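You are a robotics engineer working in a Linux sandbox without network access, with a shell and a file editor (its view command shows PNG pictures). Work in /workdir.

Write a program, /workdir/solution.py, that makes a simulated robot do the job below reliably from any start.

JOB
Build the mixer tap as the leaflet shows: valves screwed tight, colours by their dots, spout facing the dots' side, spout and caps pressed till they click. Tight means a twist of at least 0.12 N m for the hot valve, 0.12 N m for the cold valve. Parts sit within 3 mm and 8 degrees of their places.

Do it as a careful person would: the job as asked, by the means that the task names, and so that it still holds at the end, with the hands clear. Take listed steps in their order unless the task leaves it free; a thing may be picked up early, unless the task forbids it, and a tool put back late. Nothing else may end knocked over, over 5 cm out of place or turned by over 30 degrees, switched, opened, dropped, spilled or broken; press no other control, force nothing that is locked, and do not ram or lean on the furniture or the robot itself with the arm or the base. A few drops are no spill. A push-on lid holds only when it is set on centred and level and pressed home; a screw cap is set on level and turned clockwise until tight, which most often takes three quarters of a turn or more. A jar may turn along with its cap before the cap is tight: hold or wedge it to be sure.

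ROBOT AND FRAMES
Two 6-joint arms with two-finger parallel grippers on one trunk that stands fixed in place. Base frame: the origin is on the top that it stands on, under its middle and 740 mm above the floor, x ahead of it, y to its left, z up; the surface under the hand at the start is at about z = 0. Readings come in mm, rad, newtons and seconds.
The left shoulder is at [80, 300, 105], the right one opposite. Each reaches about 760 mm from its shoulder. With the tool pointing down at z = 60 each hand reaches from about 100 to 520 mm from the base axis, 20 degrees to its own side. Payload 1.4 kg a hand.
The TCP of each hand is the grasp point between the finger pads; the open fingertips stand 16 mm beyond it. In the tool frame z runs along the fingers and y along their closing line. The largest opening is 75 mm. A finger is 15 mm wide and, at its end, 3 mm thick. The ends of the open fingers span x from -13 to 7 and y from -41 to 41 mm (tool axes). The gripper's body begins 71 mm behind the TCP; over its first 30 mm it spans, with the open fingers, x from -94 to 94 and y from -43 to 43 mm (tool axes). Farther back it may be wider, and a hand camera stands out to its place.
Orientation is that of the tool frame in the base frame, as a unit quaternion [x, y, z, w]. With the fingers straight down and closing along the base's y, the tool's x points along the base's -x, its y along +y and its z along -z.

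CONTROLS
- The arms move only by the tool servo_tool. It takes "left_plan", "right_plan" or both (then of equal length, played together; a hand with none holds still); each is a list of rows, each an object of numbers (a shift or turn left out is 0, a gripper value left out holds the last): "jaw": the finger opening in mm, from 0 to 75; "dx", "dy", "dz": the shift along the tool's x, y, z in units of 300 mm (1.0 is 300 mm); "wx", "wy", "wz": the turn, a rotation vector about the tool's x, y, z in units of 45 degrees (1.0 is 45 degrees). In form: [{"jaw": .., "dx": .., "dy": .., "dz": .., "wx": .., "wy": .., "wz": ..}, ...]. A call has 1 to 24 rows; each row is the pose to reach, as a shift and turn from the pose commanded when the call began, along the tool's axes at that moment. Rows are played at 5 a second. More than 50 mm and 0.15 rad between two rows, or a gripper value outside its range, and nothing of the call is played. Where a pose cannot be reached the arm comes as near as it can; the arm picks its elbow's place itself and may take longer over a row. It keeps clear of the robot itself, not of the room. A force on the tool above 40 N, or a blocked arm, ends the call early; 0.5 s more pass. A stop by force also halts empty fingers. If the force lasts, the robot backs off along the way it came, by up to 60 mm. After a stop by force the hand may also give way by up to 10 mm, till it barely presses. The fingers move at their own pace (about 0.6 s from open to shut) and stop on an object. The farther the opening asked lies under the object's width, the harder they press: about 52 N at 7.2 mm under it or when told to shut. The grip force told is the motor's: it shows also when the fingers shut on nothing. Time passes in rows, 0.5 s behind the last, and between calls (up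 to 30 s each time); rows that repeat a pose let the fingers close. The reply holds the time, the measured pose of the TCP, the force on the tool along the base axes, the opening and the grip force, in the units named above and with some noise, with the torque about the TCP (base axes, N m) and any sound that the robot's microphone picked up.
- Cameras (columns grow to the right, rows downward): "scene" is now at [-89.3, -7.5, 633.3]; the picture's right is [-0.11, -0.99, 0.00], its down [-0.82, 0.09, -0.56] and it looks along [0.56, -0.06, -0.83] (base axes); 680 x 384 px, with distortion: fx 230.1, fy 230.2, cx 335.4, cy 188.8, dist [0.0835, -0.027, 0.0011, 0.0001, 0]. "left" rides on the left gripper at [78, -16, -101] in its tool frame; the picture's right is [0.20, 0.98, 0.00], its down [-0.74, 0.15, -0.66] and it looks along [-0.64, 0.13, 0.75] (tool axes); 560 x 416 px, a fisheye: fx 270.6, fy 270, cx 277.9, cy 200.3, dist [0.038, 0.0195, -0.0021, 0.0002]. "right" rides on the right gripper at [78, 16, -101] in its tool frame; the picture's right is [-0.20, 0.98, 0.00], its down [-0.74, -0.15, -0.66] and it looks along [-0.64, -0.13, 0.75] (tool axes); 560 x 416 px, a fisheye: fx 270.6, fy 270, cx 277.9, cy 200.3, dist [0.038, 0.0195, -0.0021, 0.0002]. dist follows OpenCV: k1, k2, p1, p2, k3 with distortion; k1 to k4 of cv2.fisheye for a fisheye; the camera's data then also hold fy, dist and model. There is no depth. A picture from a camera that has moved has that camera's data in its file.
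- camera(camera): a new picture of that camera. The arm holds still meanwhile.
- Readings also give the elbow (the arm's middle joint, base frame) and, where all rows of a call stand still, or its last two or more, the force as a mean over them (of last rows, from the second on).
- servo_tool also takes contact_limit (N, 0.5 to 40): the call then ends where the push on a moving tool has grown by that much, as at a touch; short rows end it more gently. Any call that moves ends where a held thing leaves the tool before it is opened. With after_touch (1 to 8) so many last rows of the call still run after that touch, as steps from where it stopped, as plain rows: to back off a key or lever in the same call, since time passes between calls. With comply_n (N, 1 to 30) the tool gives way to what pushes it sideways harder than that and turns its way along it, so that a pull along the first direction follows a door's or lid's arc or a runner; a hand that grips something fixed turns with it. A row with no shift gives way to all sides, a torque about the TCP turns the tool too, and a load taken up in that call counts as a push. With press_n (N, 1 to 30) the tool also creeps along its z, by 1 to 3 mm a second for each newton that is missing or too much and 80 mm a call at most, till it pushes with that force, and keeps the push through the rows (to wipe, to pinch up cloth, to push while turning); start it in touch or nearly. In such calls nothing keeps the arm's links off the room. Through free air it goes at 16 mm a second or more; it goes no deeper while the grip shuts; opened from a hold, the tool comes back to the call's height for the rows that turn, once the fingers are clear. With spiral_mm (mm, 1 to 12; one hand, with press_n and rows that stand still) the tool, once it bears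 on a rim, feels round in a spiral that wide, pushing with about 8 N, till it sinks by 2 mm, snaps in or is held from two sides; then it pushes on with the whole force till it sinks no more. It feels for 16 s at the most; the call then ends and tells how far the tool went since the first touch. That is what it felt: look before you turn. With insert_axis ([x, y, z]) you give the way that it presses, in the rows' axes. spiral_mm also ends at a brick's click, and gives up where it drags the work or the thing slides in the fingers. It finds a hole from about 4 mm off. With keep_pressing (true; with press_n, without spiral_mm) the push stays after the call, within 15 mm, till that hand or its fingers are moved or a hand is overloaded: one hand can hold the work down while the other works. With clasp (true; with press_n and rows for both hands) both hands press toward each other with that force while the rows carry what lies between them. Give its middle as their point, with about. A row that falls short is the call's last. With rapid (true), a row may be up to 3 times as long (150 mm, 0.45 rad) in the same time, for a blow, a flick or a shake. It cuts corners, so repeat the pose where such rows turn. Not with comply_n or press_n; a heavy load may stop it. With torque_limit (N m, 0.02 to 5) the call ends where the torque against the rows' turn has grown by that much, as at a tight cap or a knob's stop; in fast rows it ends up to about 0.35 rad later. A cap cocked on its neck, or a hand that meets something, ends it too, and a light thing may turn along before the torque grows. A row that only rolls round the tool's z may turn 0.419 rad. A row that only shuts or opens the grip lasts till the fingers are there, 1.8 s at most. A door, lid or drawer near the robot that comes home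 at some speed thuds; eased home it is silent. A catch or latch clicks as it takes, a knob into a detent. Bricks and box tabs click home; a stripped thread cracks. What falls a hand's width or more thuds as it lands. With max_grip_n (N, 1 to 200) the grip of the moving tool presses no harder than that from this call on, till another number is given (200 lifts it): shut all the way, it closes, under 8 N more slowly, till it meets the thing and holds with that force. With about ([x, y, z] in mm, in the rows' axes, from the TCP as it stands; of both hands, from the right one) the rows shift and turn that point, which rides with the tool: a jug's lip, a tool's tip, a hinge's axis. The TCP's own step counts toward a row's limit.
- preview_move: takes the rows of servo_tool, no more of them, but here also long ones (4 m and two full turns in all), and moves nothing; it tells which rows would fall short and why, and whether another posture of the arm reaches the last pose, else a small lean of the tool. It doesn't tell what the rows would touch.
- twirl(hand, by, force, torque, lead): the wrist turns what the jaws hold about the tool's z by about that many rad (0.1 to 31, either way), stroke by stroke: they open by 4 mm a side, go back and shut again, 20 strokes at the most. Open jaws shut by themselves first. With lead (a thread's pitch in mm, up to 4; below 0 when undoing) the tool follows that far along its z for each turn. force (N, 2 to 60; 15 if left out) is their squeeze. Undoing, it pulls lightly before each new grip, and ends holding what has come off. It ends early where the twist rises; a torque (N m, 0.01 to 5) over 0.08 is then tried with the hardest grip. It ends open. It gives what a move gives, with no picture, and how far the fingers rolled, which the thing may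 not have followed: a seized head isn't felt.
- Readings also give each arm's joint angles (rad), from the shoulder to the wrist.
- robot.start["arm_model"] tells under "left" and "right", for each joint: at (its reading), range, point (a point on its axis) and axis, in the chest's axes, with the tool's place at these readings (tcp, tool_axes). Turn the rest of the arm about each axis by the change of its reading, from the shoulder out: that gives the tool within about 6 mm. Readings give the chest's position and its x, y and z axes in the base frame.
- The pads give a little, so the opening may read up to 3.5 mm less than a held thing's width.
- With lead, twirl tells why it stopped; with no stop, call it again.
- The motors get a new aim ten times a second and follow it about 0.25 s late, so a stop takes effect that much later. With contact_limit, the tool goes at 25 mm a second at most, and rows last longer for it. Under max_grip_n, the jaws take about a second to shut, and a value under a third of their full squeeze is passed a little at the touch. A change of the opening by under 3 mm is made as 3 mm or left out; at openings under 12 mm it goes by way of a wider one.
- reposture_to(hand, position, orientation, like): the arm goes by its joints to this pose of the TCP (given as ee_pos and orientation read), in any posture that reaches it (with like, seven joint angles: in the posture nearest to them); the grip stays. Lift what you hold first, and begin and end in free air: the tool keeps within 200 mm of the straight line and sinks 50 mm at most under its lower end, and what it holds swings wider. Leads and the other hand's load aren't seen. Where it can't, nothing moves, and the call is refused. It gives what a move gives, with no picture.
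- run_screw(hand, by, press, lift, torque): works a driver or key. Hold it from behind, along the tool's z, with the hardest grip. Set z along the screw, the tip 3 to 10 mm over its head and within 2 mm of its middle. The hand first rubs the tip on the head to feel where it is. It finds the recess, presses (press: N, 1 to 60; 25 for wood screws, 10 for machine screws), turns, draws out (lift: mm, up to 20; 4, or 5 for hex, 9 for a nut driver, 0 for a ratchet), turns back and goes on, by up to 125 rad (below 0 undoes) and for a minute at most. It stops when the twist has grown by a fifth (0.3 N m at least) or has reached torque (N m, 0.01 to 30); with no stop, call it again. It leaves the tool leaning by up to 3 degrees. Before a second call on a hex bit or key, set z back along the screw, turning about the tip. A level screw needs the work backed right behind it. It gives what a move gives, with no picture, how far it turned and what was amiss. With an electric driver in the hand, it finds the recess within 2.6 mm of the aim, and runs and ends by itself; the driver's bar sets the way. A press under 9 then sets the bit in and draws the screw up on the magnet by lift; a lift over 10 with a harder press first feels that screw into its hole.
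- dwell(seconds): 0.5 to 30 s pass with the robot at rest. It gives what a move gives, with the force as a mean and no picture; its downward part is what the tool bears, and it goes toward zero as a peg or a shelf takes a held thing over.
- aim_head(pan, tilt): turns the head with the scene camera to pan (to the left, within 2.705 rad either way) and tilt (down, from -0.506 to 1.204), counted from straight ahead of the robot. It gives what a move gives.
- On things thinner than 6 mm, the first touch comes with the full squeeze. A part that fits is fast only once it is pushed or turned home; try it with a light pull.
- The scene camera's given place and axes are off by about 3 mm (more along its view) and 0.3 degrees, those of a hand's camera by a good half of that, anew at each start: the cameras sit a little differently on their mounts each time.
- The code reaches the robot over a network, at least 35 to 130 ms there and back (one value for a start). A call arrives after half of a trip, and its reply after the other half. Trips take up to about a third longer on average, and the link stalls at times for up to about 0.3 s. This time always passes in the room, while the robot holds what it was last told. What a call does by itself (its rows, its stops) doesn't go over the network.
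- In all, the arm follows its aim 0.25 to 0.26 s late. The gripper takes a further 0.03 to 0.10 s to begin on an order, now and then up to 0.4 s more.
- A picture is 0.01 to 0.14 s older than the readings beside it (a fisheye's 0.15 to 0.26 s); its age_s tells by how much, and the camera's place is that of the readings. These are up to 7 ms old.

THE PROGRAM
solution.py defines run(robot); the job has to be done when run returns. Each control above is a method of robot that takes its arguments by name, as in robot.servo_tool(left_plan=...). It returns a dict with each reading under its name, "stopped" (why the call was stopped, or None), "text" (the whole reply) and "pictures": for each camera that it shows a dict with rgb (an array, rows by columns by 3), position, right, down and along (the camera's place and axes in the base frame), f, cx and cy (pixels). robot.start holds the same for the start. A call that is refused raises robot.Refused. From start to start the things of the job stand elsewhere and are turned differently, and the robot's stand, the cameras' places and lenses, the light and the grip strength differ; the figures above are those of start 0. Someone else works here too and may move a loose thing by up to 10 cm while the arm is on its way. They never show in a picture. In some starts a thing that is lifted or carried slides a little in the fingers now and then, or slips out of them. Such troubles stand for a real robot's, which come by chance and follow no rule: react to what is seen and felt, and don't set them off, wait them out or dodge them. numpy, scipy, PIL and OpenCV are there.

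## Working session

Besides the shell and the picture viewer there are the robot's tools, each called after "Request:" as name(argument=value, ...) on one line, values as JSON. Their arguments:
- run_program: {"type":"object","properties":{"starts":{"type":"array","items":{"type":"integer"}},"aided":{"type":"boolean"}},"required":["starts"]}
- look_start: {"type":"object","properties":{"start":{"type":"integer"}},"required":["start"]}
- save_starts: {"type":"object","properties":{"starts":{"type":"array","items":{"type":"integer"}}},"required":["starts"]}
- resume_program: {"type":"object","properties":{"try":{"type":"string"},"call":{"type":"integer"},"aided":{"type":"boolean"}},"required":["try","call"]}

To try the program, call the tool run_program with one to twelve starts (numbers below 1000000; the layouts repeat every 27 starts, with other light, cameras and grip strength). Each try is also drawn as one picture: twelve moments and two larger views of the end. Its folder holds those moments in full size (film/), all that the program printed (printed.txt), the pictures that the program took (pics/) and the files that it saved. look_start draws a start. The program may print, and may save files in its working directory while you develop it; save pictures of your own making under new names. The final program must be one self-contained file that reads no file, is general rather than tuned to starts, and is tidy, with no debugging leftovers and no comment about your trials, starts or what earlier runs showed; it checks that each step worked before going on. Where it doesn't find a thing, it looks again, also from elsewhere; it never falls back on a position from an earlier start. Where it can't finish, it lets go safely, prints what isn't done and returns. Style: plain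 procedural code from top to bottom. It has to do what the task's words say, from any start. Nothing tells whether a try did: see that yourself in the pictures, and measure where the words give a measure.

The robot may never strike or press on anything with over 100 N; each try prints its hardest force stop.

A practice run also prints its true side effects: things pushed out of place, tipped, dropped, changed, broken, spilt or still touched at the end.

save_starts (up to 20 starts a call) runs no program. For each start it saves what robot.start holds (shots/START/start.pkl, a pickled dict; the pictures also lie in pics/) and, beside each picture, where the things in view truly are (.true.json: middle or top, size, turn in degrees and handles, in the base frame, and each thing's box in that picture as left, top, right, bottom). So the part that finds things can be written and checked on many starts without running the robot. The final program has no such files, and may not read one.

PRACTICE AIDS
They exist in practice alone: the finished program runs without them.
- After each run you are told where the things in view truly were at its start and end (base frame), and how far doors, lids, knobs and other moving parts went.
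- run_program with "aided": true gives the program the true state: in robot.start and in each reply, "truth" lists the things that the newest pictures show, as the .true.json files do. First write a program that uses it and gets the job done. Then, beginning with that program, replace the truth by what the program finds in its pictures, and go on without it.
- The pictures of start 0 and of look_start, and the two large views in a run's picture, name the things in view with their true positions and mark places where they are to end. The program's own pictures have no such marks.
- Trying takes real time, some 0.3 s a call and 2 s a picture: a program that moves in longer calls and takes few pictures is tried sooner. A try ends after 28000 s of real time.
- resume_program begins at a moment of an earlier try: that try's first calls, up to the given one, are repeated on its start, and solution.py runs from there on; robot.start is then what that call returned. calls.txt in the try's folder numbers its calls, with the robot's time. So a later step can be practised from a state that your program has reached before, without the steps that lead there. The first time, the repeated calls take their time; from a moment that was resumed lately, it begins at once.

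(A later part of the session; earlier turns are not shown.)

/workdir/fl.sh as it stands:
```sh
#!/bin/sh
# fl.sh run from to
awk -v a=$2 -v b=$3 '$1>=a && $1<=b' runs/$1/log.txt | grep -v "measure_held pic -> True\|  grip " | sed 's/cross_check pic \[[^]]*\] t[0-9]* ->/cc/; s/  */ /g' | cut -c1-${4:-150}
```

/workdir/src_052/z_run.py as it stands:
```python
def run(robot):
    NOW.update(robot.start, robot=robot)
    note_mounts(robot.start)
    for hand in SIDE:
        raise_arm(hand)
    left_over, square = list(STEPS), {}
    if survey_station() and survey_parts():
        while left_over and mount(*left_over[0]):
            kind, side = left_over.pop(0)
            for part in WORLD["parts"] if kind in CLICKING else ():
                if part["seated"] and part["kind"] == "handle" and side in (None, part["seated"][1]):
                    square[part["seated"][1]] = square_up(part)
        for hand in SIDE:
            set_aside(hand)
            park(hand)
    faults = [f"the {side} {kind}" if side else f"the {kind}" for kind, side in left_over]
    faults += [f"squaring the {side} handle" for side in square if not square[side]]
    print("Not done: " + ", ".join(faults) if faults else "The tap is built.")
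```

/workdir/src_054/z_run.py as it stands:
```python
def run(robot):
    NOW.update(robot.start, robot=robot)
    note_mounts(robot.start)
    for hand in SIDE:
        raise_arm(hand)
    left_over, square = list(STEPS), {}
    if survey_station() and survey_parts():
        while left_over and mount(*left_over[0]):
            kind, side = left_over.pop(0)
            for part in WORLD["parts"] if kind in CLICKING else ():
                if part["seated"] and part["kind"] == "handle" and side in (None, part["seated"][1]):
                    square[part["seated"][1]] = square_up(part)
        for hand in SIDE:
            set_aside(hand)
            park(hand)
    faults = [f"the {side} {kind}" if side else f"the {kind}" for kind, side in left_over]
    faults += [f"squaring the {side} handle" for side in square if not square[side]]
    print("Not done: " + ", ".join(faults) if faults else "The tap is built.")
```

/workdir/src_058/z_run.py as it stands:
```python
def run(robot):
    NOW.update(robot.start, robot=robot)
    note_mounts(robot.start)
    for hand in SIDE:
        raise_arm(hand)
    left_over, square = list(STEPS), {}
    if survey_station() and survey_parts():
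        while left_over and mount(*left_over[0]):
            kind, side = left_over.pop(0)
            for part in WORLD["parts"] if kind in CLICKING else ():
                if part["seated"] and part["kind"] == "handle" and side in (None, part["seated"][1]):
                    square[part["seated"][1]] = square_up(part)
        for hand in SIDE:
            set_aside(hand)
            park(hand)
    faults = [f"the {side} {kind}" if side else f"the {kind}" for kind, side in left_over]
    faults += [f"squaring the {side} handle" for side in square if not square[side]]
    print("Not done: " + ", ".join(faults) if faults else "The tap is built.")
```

```bash
cd /workdir; ./fl.sh 057_start84 300 475 175 | grep -v "^ *[0-9]* \(grip\|measure_held\|refit\|inspect\)" | head -90
```

```text
 300 look_at [413.1 430.2 11. ] 150 240 cold valve [415.3 464.8 15.9] t98 -> pic 
 300 plan_for [cold valve [415.1 464.8 16. ] t98] cold -> [cold valve [415.1 464.8 16. ] t98, plan left w24 j42 s-1.5 tool [413.4 436. 21.3] lean 28] 
 300 pick_up cold valve [415.1 464.8 16. ] t98 plan left w24 j42 s-1.5 tool [413.4 436. 21.3] lean 28
 308 lower left [414.7 436.3 22.5] t150 6 [-0. -0.5 0.9] 8 -> True at [414.5 436.7 21.4] F [-0.8 -0.4 0.5] w 41.9
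 312 pick_up -> True 
 312 put_in_place left cold False
 312 feed left [75. -0. 47.] t0
 317 observe own -> sd 2.0 b4.0 foot [76.7 -3. 69.5] t0.9 y44.7 [ 75.7 -6. 106. ] y-135 t1
 319 watch -> True eye [190. 80. 257.]
 320 observe oth -> sd 0.7 b0.4 foot [76.2 -2.8 69.8] t0.9 y44.8 [ 75.7 -6. 106. ] y-135 t1
 323 observe own -> sd 0.8 b2.4 foot [75.3 0.5 67.9] t0.1 y45.0 [ 75. -2.5 104. ] y-134 t2
 324 observe oth -> sd 0.5 b0.4 foot [75.2 0.4 67.9] t0.1 y45.0 [ 75. -2.5 104. ] y-134 t2
 328 lower left [204. 138. 88.5] t111 -> True at [204.1 138.3 87.4] F [-1. -1.1 0.2] w 23.9
 331 lower left [204.1 137.9 73.5] t111 3 -> False at [203.5 134.9 85.8] F [-1.2 4.8 9.7] w 23.9
 334 observe own -> sd 1.5 b1.0 foot [71.6 -4.2 60.3] t8.7 y45.0 [75.7 -3.2 96. ] y-134 t8
 335 observe oth -> sd 1.1 b0.4 foot [68. -7.7 61.8] t17.5 y45.2 [75.7 -3.2 96. ] y-134 t8
 335 nudge_up
 338 observe own -> sd 1.4 b2.3 foot [70.1 -5.9 67.3] t9.6 y45.0 [ 75. -3.9 103. ] y-134 t8
 339 observe oth -> sd 0.7 b0.4 foot [70.4 -5.6 67.3] t9.6 y45.1 [ 75. -3.9 103. ] y-134 t8
 339 feed -> False 
 344 put_in_place -> None 
 345 put_down left [143.6 238.7 15.9] t98
 353 lower left [165.3 257.8 24.8] t151 -> True at [164.7 257.2 24.3] F [ 1.8 0.9 -0.3] w 23.9
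 355 put_down -> True 
 357 look_at [169.6 261.6 11. ] 150 240 cold valve [143.6 238.7 15.9] t98 -> pic 
 357 plan_for [cold valve [145.4 236.8 16. ] t98] cold -> [cold valve [145.4 236.8 16. ] t98, plan left w24 j42 s-1.6 tool [165.7 257.4 21.3] lean 29] 
 357 pick_up cold valve [145.4 236.8 16. ] t98 plan left w24 j42 s-1.6 tool [165.7 257.4 21.3] lean 29
 366 lower left [165.5 256.8 23.2] t149 6 [0.4 0.4 0.9] 8 -> True at [165.4 256.4 22.9] F [ 1.5 0.8 -1. ] w 41.9
 370 pick_up -> True 
 370 put_in_place left cold False
 370 feed left [75. -0. 47.] t0
 375 observe own -> sd 1.9 b3.4 foot [76.4 -1.5 71.2] t1.0 y45.8 [ 75.7 -4.6 107. ] y-134 t2
 377 watch -> True eye [207. 99. 303.]
 378 observe oth -> sd 1.1 b0.6 foot [77.7 -0.7 71.9] t4.4 y45.7 [ 75.7 -4.6 107. ] y-134 t2
 380 watch -> True eye [211. -88. 237.]
 381 observe oth -> sd 0.8 b0.6 foot [76.3 -2.6 71.3] t2.2 y45.5 [ 75.7 -4.6 107. ] y-134 t2
 386 lower left [203.8 138.9 87.9] t112 -> True at [203.9 139.1 87.5] F [-0.5 -1. 0. ] w 23.9
 389 lower left [203.9 138.8 72.9] t112 3 -> False at [203.2 136.2 85.2] F [-1.4 4. 9. ] w 23.9
 392 observe own -> sd 1.5 b0.9 foot [73.2 -3.3 60.2] t6.3 y44.4 [76.4 -3.9 96. ] y-135 t6
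 393 observe oth -> sd 0.6 b0.7 foot [72.9 -3.4 60.2] t6.6 y44.5 [76.4 -3.9 96. ] y-135 t6
 393 nudge_up
 396 observe own -> sd 0.7 b2.6 foot [71.9 -4.7 69.7] t7.2 y44.6 [ 75. -3.9 105. ] y-134 t7
 397 observe oth -> sd 0.4 b0.6 foot [71.8 -4.6 69.7] t7.3 y44.7 [ 75. -3.9 105. ] y-134 t7
 403 lower left [204.1 138.6 86.6] t105 -> True at [203.7 138.8 85.8] F [ 0.1 0. -0.9] w 23.9
 406 lower left [204.2 138.5 71.6] t105 3 -> False at [203.5 135.3 84.4] F [-1.5 2.8 8.4] w 23.9
 409 observe own -> sd 1.5 b0.5 foot [73.4 -2.3 59.8] t8.4 y45.5 [77.8 -2.5 95. ] y-133 t9
 410 observe oth -> sd 0.6 b0.7 foot [73. -2.8 59.7] t8.7 y45.5 [77.8 -2.5 95. ] y-133 t9
 410 nudge_up
 413 observe own -> sd 0.6 b1.2 foot [71.3 -4.3 68. ] t9.8 y45.8 [ 75.7 -3.2 103. ] y-133 t10
 414 observe oth -> sd 0.4 b0.6 foot [71.3 -4.3 68. ] t9.8 y45.8 [ 75.7 -3.2 103. ] y-133 t10
 414 feed -> False 
 419 put_in_place -> None 
 420 put_down left [145.1 237.1 15.9] t98
 428 lower left [165.4 257.8 30.5] t151 -> True at [165.7 258.3 30.6] F [ 0. -0.1 0.5] w 23.9
 430 put_down -> True 
 433 look_at [169.4 261.9 11. ] 150 240 cold valve [145.1 237.1 15.9] t98 -> pic 
 433 plan_for [cold valve [145.5 237.7 15.3] t97] cold -> [cold valve [145.5 237.7 15.3] t97, plan left w24 j42 s-1.5 tool [165.4 258.7 21.3] lean 28] 
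 433 pick_up cold valve [145.5 237.7 15.3] t97 plan left w24 j42 s-1.5 tool [165.4 258.7 21.3] lean 28
 441 lower left [165.4 257. 23.6] t149 6 [0.4 0.4 0.9] 8 -> True at [165.4 256.6 23.4] F [-2.1 0.7 0.3] w 41.9
 445 pick_up -> True 
 445 put_in_place left cold False
 445 feed left [75. -0. 47.] t0
 450 observe own -> sd 2.0 b3.8 foot [74.2 -1.8 70.4] t0.2 y45.3 [ 74.3 -3.2 106. ] y-134 t1
 452 watch -> True eye [150. 56. 184.]
 453 observe oth -> sd 0.5 b0.3 foot [75.2 -0.1 70.5] t0.2 y45.3 [ 74.3 -3.2 106. ] y-134 t1
 459 lower left [204.3 139.6 87.8] t112 -> True at [204.3 139.5 87.8] F [-0.9 0. 0.6] w 23.9
 462 lower left [204.4 139.5 72.8] t112 3 -> False at [203.7 135.9 85.8] F [0.3 5.5 8.6] w 23.9
 465 observe own -> sd 1.5 b1.0 foot [71.9 -3.1 61.2] t8.7 y45.3 [75. -2.5 96. ] y-134 t9
 466 observe oth -> sd 0.5 b0.3 foot [71.6 -3.6 61.2] t8.9 y45.2 [75. -2.5 96. ] y-134 t9
 466 nudge_up
 469 observe own -> sd 0.7 b2.3 foot [70.7 -4.9 69. ] t9.7 y44.9 [ 75. -3.9 104. ] y-134 t10
 470 observe oth -> sd 0.4 b0.3 foot [71.2 -4.6 69. ] t9.7 y44.8 [ 75. -3.9 104. ] y-134 t10
 470 feed -> False 
 475 put_in_place -> None 
```

```bash
cd /workdir; ls; wc -l src/*.py; cat mk.sh
```

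```text
T22.pkl
c1.py
c2.py
cal_043_start0.pkl
cal_043_start1.pkl
cal_043_start16.pkl
cal_043_start4.pkl
cal_043_start6.pkl
cal_043_start8.pkl
cam.py
d1.py
d2.py
d3.py
d4.py
d5.py
d6.py
d7.py
d8.py
d9.py
dbg.py
dbg_end.py
dev.py
dev2.py
dev3.py
dr.py
e.py
e1.py
e10.py
e11.py
e12.py
e13.py
e14.py
e2.py
e3.py
e4.py
e5.py
e6.py
e7.py
e8.py
e9.py
ed.py
ed1.py
ed2.py
ev.sh
evA1.pkl
evA2.pkl
evB1.pkl
evB2.pkl
fit12.pkl
fit22.pkl
fit25.pkl
fit8.pkl
fl.sh
flips.pkl
fs.py
g1.py
g2.py
h1.py
h2.py
h3.py
h4.py
h5.py
h6.py
h7.png
h7.py
h8.py
h8.txt
hy.pkl
k1.py
k2.py
kin.py
knock.py
last.py
lib0.py
look.py
mk.sh
mkr.sh
mont.py
nut.py
o1.txt
o2.txt
off.py
p1.py
p2.py
p3.py
p4.py
p5.py
p6.py
p7.py
ph.pkl
ph.py
ph2.py
pics
plan0.py
pv.py
q1.py
q10.py
q11.py
q12.py
q13.py
q14.py
q15.py
q16.py
q17.py
q18.py
q19.py
q2.py
q20.py
q21.py
q22.py
q23.py
q24.py
q25.py
q3.py
q30.py
q31.py
q32.py
q33.py
q34.py
q35.py
q36.py
q37.py
q38.py
q39.py
q4.py
q40.py
q41.py
q5.py
q6.py
q7.py
q8.py
q9.py
r.py
runs
s1.py
s2.py
s3.py
s4.py
s5.py
shots
sl.py
solution.py
sp.py
sp2.py
sp_set.pkl
src
src_032
src_037
src_041
src_042
src_044
src_050
src_052
src_054
src_058
st.py
start0
stress.py
sub.py
summ.py
t1.py
t10.py
t11.py
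t12.py
t13.py
t2.py
t2b.py
t2c.py
t3.py
t4.py
t5.py
t6.py
t7.py
t8.py
t9.py
top.py
tt.py
v
v1.png
v1.py
v2.py
v3.py
vdev.py
vis.py
viz.py
   175 src/a_kin.py
   302 src/b_space.py
   317 src/c_plan.py
   151 src/d_move.py
   156 src/e_picture.py
   123 src/f_search.py
   209 src/g_outline.py
    52 src/h_survey.py
   110 src/i_calibrate.py
   273 src/j_find.py
   242 src/k_handle.py
   463 src/l_mount.py
    18 src/z_run.py
  2591 total
#!/bin/sh
# mk.sh [final | file.py]
cd /workdir
if [ "$1" = final ]; then cat src/*.py > solution.py; else cat src/[a-y]_*.py dbg.py ${1:-src/z_run.py} dbg_end.py > solution.py; fi
python3 -m pyflakes solution.py 2>/dev/null | head; python3 -c "import solution"
```

```bash
cd /workdir; cat src/l_mount.py
```

```text
# ------------------------------------------------------------------ putting parts in their places

# Offsets for the trials at a seat, along and across the direction in which the held part's place is least sure.
TRIALS = [(0, 0), (0, 0), (0, 0), (-2, 0), (2, 0), (0, 2), (0, -2), (-4.5, 0), (4.5, 0)]
# The doubt in its place with which a part is tried.
SURE = {"valve": 0.9, "cover": 3.0, "handle": 1.2, "cap": 1.2, "spout": 0.7}
THREAD, PITCH = 5.0, 5.0 / 3
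FLATS = np.pi / 3
TIGHT = 0.3
CLICKING = ("cap", "spout")
SQUARE = np.radians(4)


def board_in(picture):
    """The board as this picture shows it, and the doubt in that: near the hand it is truer than the calibration."""
    board, fit = WORLD["board"], measure_board(picture, False, 0.42, 15)
    return (fit["pose"], 2 * fit["cov"]) if fit else (board, doubt(board, picture["eye"], 2, 0.6))


def push_down(hand, force, **options):
    down = (read_pose(hand)[1].T @ -UP).tolist()
    send(hand, [ARM[hand]["aim"] or read_pose(hand)] * 10, press_n=force, insert_axis=down, **options)


def bear(hand, push, axes):
    """A step toward pushing straight down with this force, while the soft joints try to turn the tool from these axes."""
    force, now = np.array(NOW[hand + "_ft_force"]), read_pose(hand)
    aim = ARM[hand]["aim"] or now
    shift = unit(force * FLAT) * np.clip(0.7 * (length(force * FLAT) - 2), 0, 8) + np.clip(0.9 * (force[2] - push), -8, 8) * UP
    return send(hand, [(aim[0] + shift, turn(0.6 * turn_vector(axes @ now[1].T)) @ aim[1])] * 2)


def ease_off(hand, axes):
    """Gives way till the tool hardly presses any more, but no higher than the arm can have been bent."""
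    start, bent = read_pose(hand)[0], 0.5 * NOW[hand + "_ft_force"][2] + 1
    aside = 8 + 0.5 * length(NOW[hand + "_ft_force"])
    for step in range(12):
        force, (position, turned) = np.array(NOW[hand + "_ft_force"]), read_pose(hand)
        if force[2] < 5 and length(force * FLAT) < 9 or (position - start)[2] > bent or length((position - start) * FLAT) > aside:
            break
        bear(hand, 1.5, axes if step < 3 else turned)


def least_sure(cov):
    """The largest level spread of a place, and its direction."""
    values, vectors = np.linalg.eigh(cov[..., :2, :2])
    return np.sqrt(values[..., 1]), vectors[..., 1]


def watch(hand, point, merit):
    """Brings the free hand to a view of a point on the held part. merit rates the camera's places; zero won't do."""
    other = OTHER[hand]
    views = [view_options(other, point, near, far, openness=10) for near, far in ((140, 300), (300, 600))]
    q, score = (np.concatenate(values) for values in zip(*views))
    if not (ARM[other]["calibrated"] and len(q)):
        return False
    lowered, worth = moved(arm_solids(hand, joints(hand)), (-30 * UP, np.eye(3))), merit(true_camera(other, q)[0])
    score = np.where((worth > 0) & (clearance(other, q, 75, lowered)[:, 1] > 14), score + 8 * worth, -99)
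    return any(score[k] > -50 and travel(other, q[k], 75) for k in np.argsort(-score)[:2])


def observe(hand, camera, board, cov):
    """Measures the held part against the board in a new picture. Returns the doubt left; None if it doesn't show."""
    picture = photograph(camera)
    seen, blur = board_in(picture)
    return measure_held(hand, picture, cov, carried(blur, held_pose(hand)[0] - seen[0]), chain(seen, inverse(board)))


def locate_held(hand, board, cov, views):
    """Measures the held part with both hands' cameras, and from up to so many new views while its place is in doubt."""
    def merit(eyes):
        way = held_pose(hand)[0] - eyes
        along = way[:, :, None] * way[:, None]
        error = (length(way)[:, None, None] ** 2 * np.eye(3) - along) / 500 ** 2 + along / 60 ** 2
        after = least_sure(np.linalg.inv(np.linalg.inv(cov[:3, :3]) + np.linalg.inv(error)))[0]
        return np.maximum(0.85 - after / least_sure(cov)[0], 0)

    def looked(camera):
        left = observe(hand, camera, board, cov)
        return cov if left is None else left

    cov = looked(hand)
    if not is_parked(OTHER[hand]):
        cov = looked(OTHER[hand])
    for _ in range(views):
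        if least_sure(cov)[0] < SURE[ARM[hand]["held"]["kind"]] or not watch(hand, held_pose(hand)[0] + 6 * UP, merit):
            break
        cov = looked(OTHER[hand])
    return cov


def feed(hand, seat):
    """Feeds the held part past the mouth of its seat, which is given in the board's frame. True if it shows there."""
    part, board = ARM[hand]["held"], WORLD["board"]
    kind, entry = part["kind"], ENTRY_Z[part["kind"]]

    def tool_at(z, aside=0):
        return shifted(chain(chain(board, (seat[0] * FLAT + z * UP, seat[1])), inverse(part["in_hand"])), aside)

    def stirred(cov, slide, pivot):
        return cov + grip_doubt(hand, slide, pivot) + doubt(seat, seat[0], slide / 2, 0.2)

    if not (reach(hand, tool_at(entry + HOVER + 3)) and holding(hand)):
        return False
    board, cov = board_in(photograph(hand))[0], np.zeros((6, 6))
    for trial, (along, across) in enumerate(TRIALS):
        for views in (2, 1, 0):
            cov = locate_held(hand, board, stirred(cov, 2.5, 3) if views == 2 and trial % 3 == 0 else stirred(cov, 0.4, 0.2), views)
            way = np.r_[least_sure(cov)[1], 0]
            aside = along * way + across * np.cross(UP, way)
            goal, tool = tool_at(entry + HOVER, aside), tool_pose(hand)
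            q, room = joints_for(hand, tool_at(seat[0][2]))
            if length(turn_vector(goal[1] @ tool[1].T)) > 0.17 or room < 0 or clearance(hand, q, opening(hand), table_solids()).min() < -3:
                return False
            settle(hand, goal, 0.7)
            if length((goal[0] - tool[0]) * FLAT) < 2.5:
                break
        axes = read_pose(hand)[1]
        lower(hand, tool_at(entry - 1, aside), patience=4.5)
        if not lower(hand, tool_at(seat[0][2] + (2 if kind == "spout" else -2)), 3, patience=6, guided=True) and kind == "valve" and trial > 1:
            push_down(hand, 10, spiral_mm=4)
        if NOW["clicked"]:
            return True
        if not holding(hand):
            return False
        ease_off(hand, axes)
        cov = locate_held(hand, board, stirred(cov, 1.5, 2), 0)
        foot = chain(inverse(board), held_pose(hand))[0]
        if foot[2] < PAST[kind] and length((foot - seat[0]) * FLAT) < 6:
            return True
        if abs(foot[2] - entry) < 6:
            gain = cov[2] / (cov[2, 2] + 0.5)
            part["in_hand"] = chain(inverse(tool_pose(hand)), nudged(held_pose(hand), gain * (entry + 0.3 - foot[2])))
            cov = cov - np.outer(gain, cov[2])
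        nudge(hand, (entry + HOVER - foot[2]) * UP)
        settle(hand, shifted(tool_pose(hand), (entry + HOVER + 2 - held_pose(hand)[0][2]) * UP), 2)
    return False


def face_front(hand, part):
    """Turns the spout, gripped loose in its socket, till its outlet is straight ahead. After the click it is locked."""
    foot, axes = part["pose"]
    outlet, start = foot + axes @ SPOUT_LINE[-2], tool_pose(hand)
    for _ in range(4):
        if not watch(hand, outlet, lambda eyes: np.maximum(3 * length(np.cross(unit(outlet - eyes), axes[:, 0])) - 2.2, 0.01)):
            break
        seen = off_seat(photograph(OTHER[hand]), part, [0.4, 0.4, 2], 1.2, np.radians(np.arange(-15, 16, 3)))
        if seen and seen["blur"] < np.radians(1):
            if abs(seen["yaw"]) < np.radians(2):
                break
            settle(hand, swung(start, foot, yaw_of(tool_pose(hand)[1] @ start[1].T) - seen["yaw"]), 3)
    park(OTHER[hand])


def press_home(hand, part):
    """Pushes the held part down, harder step by step, till there is a click. Then takes the push off."""
    if part["kind"] == "spout" and not NOW["clicked"]:
        face_front(hand, part)
    (start, axes), push = read_pose(hand), 6.0
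    for _ in range(45):
        if NOW["clicked"] or length((read_pose(hand)[0] - start) * [2, 2, 1]) > 32 or not bear(hand, push, axes):
            break
        push += 2 if length(NOW[hand + "_ft_force"] * FLAT) < 7 else 0.3
    ease_off(hand, axes)


def release(plan):
    set_jaw(plan["hand"], plan["jaw"])
    slide(plan["hand"], backed(tool_pose(plan["hand"]), BACK_OFF), fresh=True)


def on_axis(in_hand):
    """Whether a grip lies on the part's own axis, so that a push goes straight down it."""
    return length(inverse(in_hand)[0] * FLAT) < 18


def share_of_turn(pick, foot, angle, solids):
    """How much of a turn about a part's foot the arm can make with this grasp, and still let go."""
    tools = swung(pick["tool"], foot, angle * np.arange(1, 13) / 12)
    ratings = [rate(pick["hand"], way, pick["jaw"], solids) for way in (tools, backed(tools, BACK_OFF))]
    return np.cumprod(np.min(ratings, 0) > -50).mean()


def take_again(part, pose, angle=0.0):
    """Grips a part that stands on the board at this pose, to turn it by an angle or else to press it. Returns the grasp, or None."""
    kind, plans = part["kind"], []
    for hand in working_hands():
        solids = obstacles(hand, part, other=PARK)
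        plans += [dict(pick, share=share_of_turn(pick, pose[0], angle, solids) if angle else float(on_axis(pick["in_hand"])))
                  for pick in picks(hand, part, pose, solids)]
    plan = max((pick for pick in plans if pick["share"]), default=None,
               key=lambda pick: pick["score"] + 8 * pick["share"] - 8 * pick["tool"][1][2, 2] * (kind != "spout") + RANDOM.random() / 2)
    hand = plan and plan["hand"]
    if not (plan and park(OTHER[hand]) and reach(hand, backed(plan["tool"], BACK_OFF), plan["jaw"])):
        return None
    tool = chain(board_in(photograph(hand))[0], chain(inverse(WORLD["board"]), plan["tool"]))
    if close_in(hand, tool) and abs(set_jaw(hand, 0, GRIP[kind]) - plan["width"]) < 5:
        return plan
    release(plan)
    return None


def turn_by(part, pose, angle):
    """Turns a part that stands on the board at this pose by as much of an angle as one stroke allows. Returns that much."""
    plan = take_again(part, pose, angle)
    if not plan:
        return 0.0
    hand, angle = plan["hand"], angle * plan["share"]
    tool = tool_pose(hand)
    tools = swung(tool, chain(tool, plan["in_hand"])[0], np.linspace(0, angle, int(abs(angle) / 0.1) + 2)[1:])
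    if send(hand, [as_read(hand, step) for step in zip(*tools)], fresh=True):
        settle(hand, some(tools, -1), 1)
    gone = yaw_of(tool_pose(hand)[1] @ tool[1].T)
    release(plan)
    return gone


def off_front(pose):
    """The turn that would make the spout face the dots' side."""
    return yaw_of(WORLD["board"][1] @ pose[1].T)


def turn_to_front(part):
    """Turns the spout, while it is loose in its socket, stroke by stroke till it shows about facing the dots' side."""
    for _ in range(8):
        foot = part["pose"][0]
        picture = not part["clicked"] and look_at(middle("spout", part["pose"]), 220, 320, part)
        seen = picture and off_seat(picture, part, [0.4, 0.4, 2], 1.5, np.radians(np.arange(-48, 49, 6)))
        if seen and seen["blur"] < np.radians(3):
            part["pose"] = swung(part["pose"], foot, seen["yaw"])
        angle = off_front(part["pose"])
        if abs(angle) < 0.1:
            part["pose"] = foot, WORLD["board"][1]
            return True
        if not part["clicked"]:
            part["pose"] = swung(part["pose"], foot, turn_by(part, shifted(part["pose"], 2 * UP), angle))
    return False


def press_again(part, high):
    """Presses a part home that stands this high over its seat."""
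    plan = take_again(part, shifted(part["pose"], high * UP))
    if plan:
        if part["kind"] in CLICKING:
            press_home(plan["hand"], part)
        else:
            axes = read_pose(plan["hand"])[1]
            push_down(plan["hand"], 10, spiral_mm=3)
            ease_off(plan["hand"], axes)
        release(plan)


def nut_shows(picture, foot):
    """Whether the brass of a valve's nut shows where a cover with its foot here would hide it."""
    facing = 12 * rot(2, np.radians([-45, -22, 0, 22, 45])) @ unit((picture["eye"] - foot) * FLAT)
    return evidence([picture], foot + np.vstack([facing + z * UP for z in (4, 8, 12)]), "brass").mean() > 0.1


def off_seat(picture, part, shifts=(0.4, 0.4, 5), tilt=0.5, turns=(0,)):
    """How far over its seat a picture shows a part, how far turned, and the doubt in that turn. None if it isn't there."""
    kind, board = part["kind"], board_in(picture)[0]
    seat = chain(board, chain(inverse(WORLD["board"]), part["pose"]))
    others = table_solids(part, WORLD["board"]) + moved(SOLIDS["board"], board)
    cov = doubt(seat, seat[0], shifts, [tilt, tilt, 5])
    fits = [seek_outline(picture, kind, part["side"], (seat[0], rot(2, angle) @ seat[1]), cov, others, 4 + 2 * shifts[2]) for angle in turns]
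    fit = max(fits, key=lambda fit: fit["merit"])
    if fit["share"] < LEAST_SHARE[kind] or kind == "cover" and fit["pose"][0][2] < seat[0][2] + 5 and nut_shows(picture, seat[0]):
        return None
    return dict(high=(fit["pose"][0] - seat[0])[2], yaw=yaw_of(fit["pose"][1] @ seat[1].T), blur=np.sqrt(fit["cov"][5, 5]))


def checked_height(part):
    """How far over its seat a part stands, as the nearer hand or else a view from elsewhere shows it; None if it isn't there."""
    hand = min(working_hands(), key=lambda hand: length(tool_pose(hand)[0] - part["pose"][0]))
    seen = off_seat(photograph(hand), part) if length(tool_pose(hand)[0] - part["pose"][0]) < 200 else None
    for near, far in ((150, 220), (200, 280)):
        if seen is None or seen["high"] > 2.5:
            picture = look_at(middle(part["kind"], part["pose"]), near, far, part)
            seen = picture and off_seat(picture, part) or seen
    return seen and seen["high"]


def square_up(part):
    """Looks at a mounted handle, and turns it back if two views in a row show that it isn't square to the board.

    False if it was last seen well out of square."""
    foot, yaws, out = part["pose"][0], [], 0
    for _ in range(10):
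        picture = look_at(foot + 33 * UP, 130, 210)
        seen = picture and off_seat(picture, part, [0.4, 0.4, 0.6], 0.5, np.radians(np.arange(-40, 41, 10)))
        yaws += [seen["yaw"]] if seen else []
        if seen and len(yaws) > 1 and abs(yaws[-1] - yaws[-2]) < 1.5 * SQUARE:
            out = np.mean(yaws[-2:])
            if abs(out) < SQUARE:
                break
            if turn_by(part, swung(part["pose"], foot, out), -out):
                yaws, out = [], 0
    return abs(out) < 2 * SQUARE


def nut_grips(board, side, yaws, lean, high):
    """Tool poses that hold the nut of a valve standing this high over its seat."""
    foot = board[0] + board[1] @ [SOCKET_X[side], 0, SEAT_Z["valve"]] + np.reshape(high, (-1, 1)) * UP
    return around(foot + 27.5 * UP, tool_axes(yaws, lean), foot[:, 2] + 23.5)


def stroke_plan(side):
    """The hand, lean, first heading and sweep that turn a valve farthest at one go."""
    yaws, options = np.radians(np.arange(360, -360, -5.0)), []
    for hand in SIDE:
        solids = obstacles(hand, other=PARK)
        for lean in np.radians([0, 12, 24, 36, 48, -12]):
            low, high = (nut_grips(WORLD["board"], side, yaws, lean, z) for z in (1, THREAD))
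            good = (rate(hand, low, 42, solids) > -2) & (rate(hand, backed(high, BACK_OFF), 42, solids) > -2.5)
            run = 0
            for yaw, usable_here in zip(yaws, good & ARM[hand]["calibrated"]):
                run = run + 1 if usable_here else 0
                sweep = np.radians(5 * (run - 1))
                options.append((min(sweep, 3.7) - 2.5 * abs(lean) + 0.1 * sweep, hand, lean, yaw + sweep, sweep))
    return max((option for option in options if option[4] > 0.65), default=[0])[1:]


def screw_down(part):
    """Turns a valve clockwise, stroke by stroke, till it twice resists with a firm twist."""
    side, plan = part["side"], stroke_plan(part["side"])
    if not plan:
        return False
    hand, lean, first, sweep = plan
    board, turned = WORLD["board"], 0.0

    def grips(yaws, turns):
        return nut_grips(board, side, np.atleast_1d(yaws), lean, np.maximum(THREAD - PITCH * turns / (2 * np.pi) - 0.5, 0))

    def swing(start, end, turns, **options):
        yaws = np.linspace(start, end, int(abs(end - start) / 0.135) + 2)[1:]
        poses = zip(*grips(yaws, turns + max(start - end, 0) * np.linspace(0, 1, len(yaws))))
        return send(hand, [as_read(hand, pose) for pose in poses], **options)

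    if not (park(OTHER[hand]) and reach(hand, backed(some(grips(first, 0), 0), BACK_OFF), 42)):
        return False
    board, yaw, stops = board_in(photograph(hand))[0], first, 0
    for _ in range(40):
        if turned > 5 * 2 * np.pi or not settle(hand, some(grips(yaw, turned), 0), 1) or not 19 < set_jaw(hand, 0, 30) < 27:
            break
        end = max(first - sweep, yaw - 3.45)
        while stops < 2 and yaw > end + 0.25:
            before = tool_pose(hand)[1]
            free = swing(yaw, end, turned, torque_limit=TIGHT)
            gone = yaw - end if free else -turn_vector(tool_pose(hand)[1] @ before.T)[2]
            resisted = "torque" in (NOW["stopped"] or "")
            yaw, turned, stops = yaw - gone, turned + gone, 0 if not resisted else stops + 1 if gone < 0.35 else 1
            if not resisted:
                break
        if stops == 2:
            break
        set_jaw(hand, 42)
        back = min(yaw + FLATS * max(np.floor((first - yaw) / FLATS + 0.01), 1), first)
        swing(yaw, back, turned, fresh=True)
        yaw = back
    set_jaw(hand, 42)
    slide(hand, backed(tool_pose(hand), BACK_OFF), fresh=True)
    return stops == 2


def make_fast(part):
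    """Screws or presses a part down on its seat till it shows there and is tight or has clicked. False if it won't."""
    NOW["clicked"] = part["clicked"]
    for _ in range(6):
        tight = part["kind"] != "valve" or screw_down(part)
        high = checked_height(part)
        if part["kind"] in CLICKING and NOW["clicked"]:
            return True
        if high is None:
            count_as_fallen(part, part["pose"][0])
            return False
        if part["kind"] not in CLICKING and tight and high < 2.5:
            return True
        if part["kind"] != "valve":
            press_again(part, max(high, 1.5))
    return False


def put_in_place(hand, side, loosely):
    """Takes the held part to its seat and lets it go there. One that clicks is pressed first, unless it is to stay loose."""
    part, NOW["clicked"] = ARM[hand]["held"], False
    kind = part["kind"]
    for _ in range(3):
        score, seat = best_seat(hand, kind, side, part["in_hand"], part["width"], obstacles(hand))
        fed = score > -50 and feed(hand, chain(inverse(WORLD["board"]), seat))
        if fed or not holding(hand):
            break
    press = fed and not loosely and (kind == "cap" or kind == "spout" and on_axis(part["in_hand"]) and abs(off_front(seat)) < 0.1)
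    if not (press and kind == "spout"):
        park(OTHER[hand])
    if fed:
        if press:
            press_home(hand, dict(part, pose=seat))
        part.update(seated=(kind, side), clicked=NOW["clicked"])
        let_go(hand, shifted(seat, -THREAD * UP * (kind == "valve")))


def plan_for(parts, side):
    """The part to take next and how: straight to its seat, by way of a better spot, or first dragged out of a tight place."""
    tight = []
    for planner in (lambda part: onward_plan(part, part["pose"], side), lambda part: detour_plan(part, side), swing_plan, drag_plan):
        plans = [(part, plan) for part in parts for plan in [planner(part)] if plan]
        for part, plan in sorted(plans, key=lambda pair: -pair[1]["score"]):
            easy = plan["score"] > -3.3 or "spot" in plan and plan["ease"] > -2.6 or part["kind"] == "spout"
            if plan["gain"] > 0.3 if "gain" in plan else easy:
                return part, plan
            tight.append((part, plan))
    return tight[0] if tight else (None, None)


def mount(kind, side, loosely=False):
    """Finds a part of this kind and gets it to its seat, trying again after whatever goes amiss on the way.

    Where the spout on its stand bars the way to a part, it waits loosely in its socket till its turn comes."""
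    searches, dead_ends = 0, 0
    for _ in range(28):
        for hand in SIDE:
            set_aside(hand)
        for part in [part for part in WORLD["parts"] if part["seated"] == (kind, side)]:
            done = (kind != "spout" or turn_to_front(part)) and (loosely or make_fast(part))
            if done or is_known(part):
                return done
        parts = find_parts(kind, side, 1)
        if not parts:
            searches += 1
            if searches > 2:
                return False
            WORLD["fallen"].add(kind)
            search_again(WORLD["search_centre"])
            continue
        unchecked = [part for part in parts if kind == "handle" and kind in WORLD["fallen"] and "upturned" not in part]
        if unchecked:
            unchecked[0]["upturned"] = is_upturned(unchecked[0])
            continue
        part, plan = plan_for(parts, side)
        if not plan or plan.get("gain", 9) < 0.6:
            spouts = [spout for spout in loose_parts("spout") if spout is not parts[0] and length(spout["pose"][0] - parts[0]["pose"][0]) < 250]
            if spouts and mount("spout", None, True):
                continue
        if not plan:
            dead_ends += 1
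            if dead_ends > 8:
                return False
            for part in parts:
                part["range"] = 0 if part.get("in_stand") else 999
            continue
        hand, part["lay"] = plan["hand"], part["pose"]
        if "way" in plan:
            drag(part, plan)
            continue
        if not pick_up(part, plan):
            continue
        if "spot" in plan:
            put_down(hand, plan["spot"])
        else:
            put_in_place(hand, side, loosely)
    return False
```

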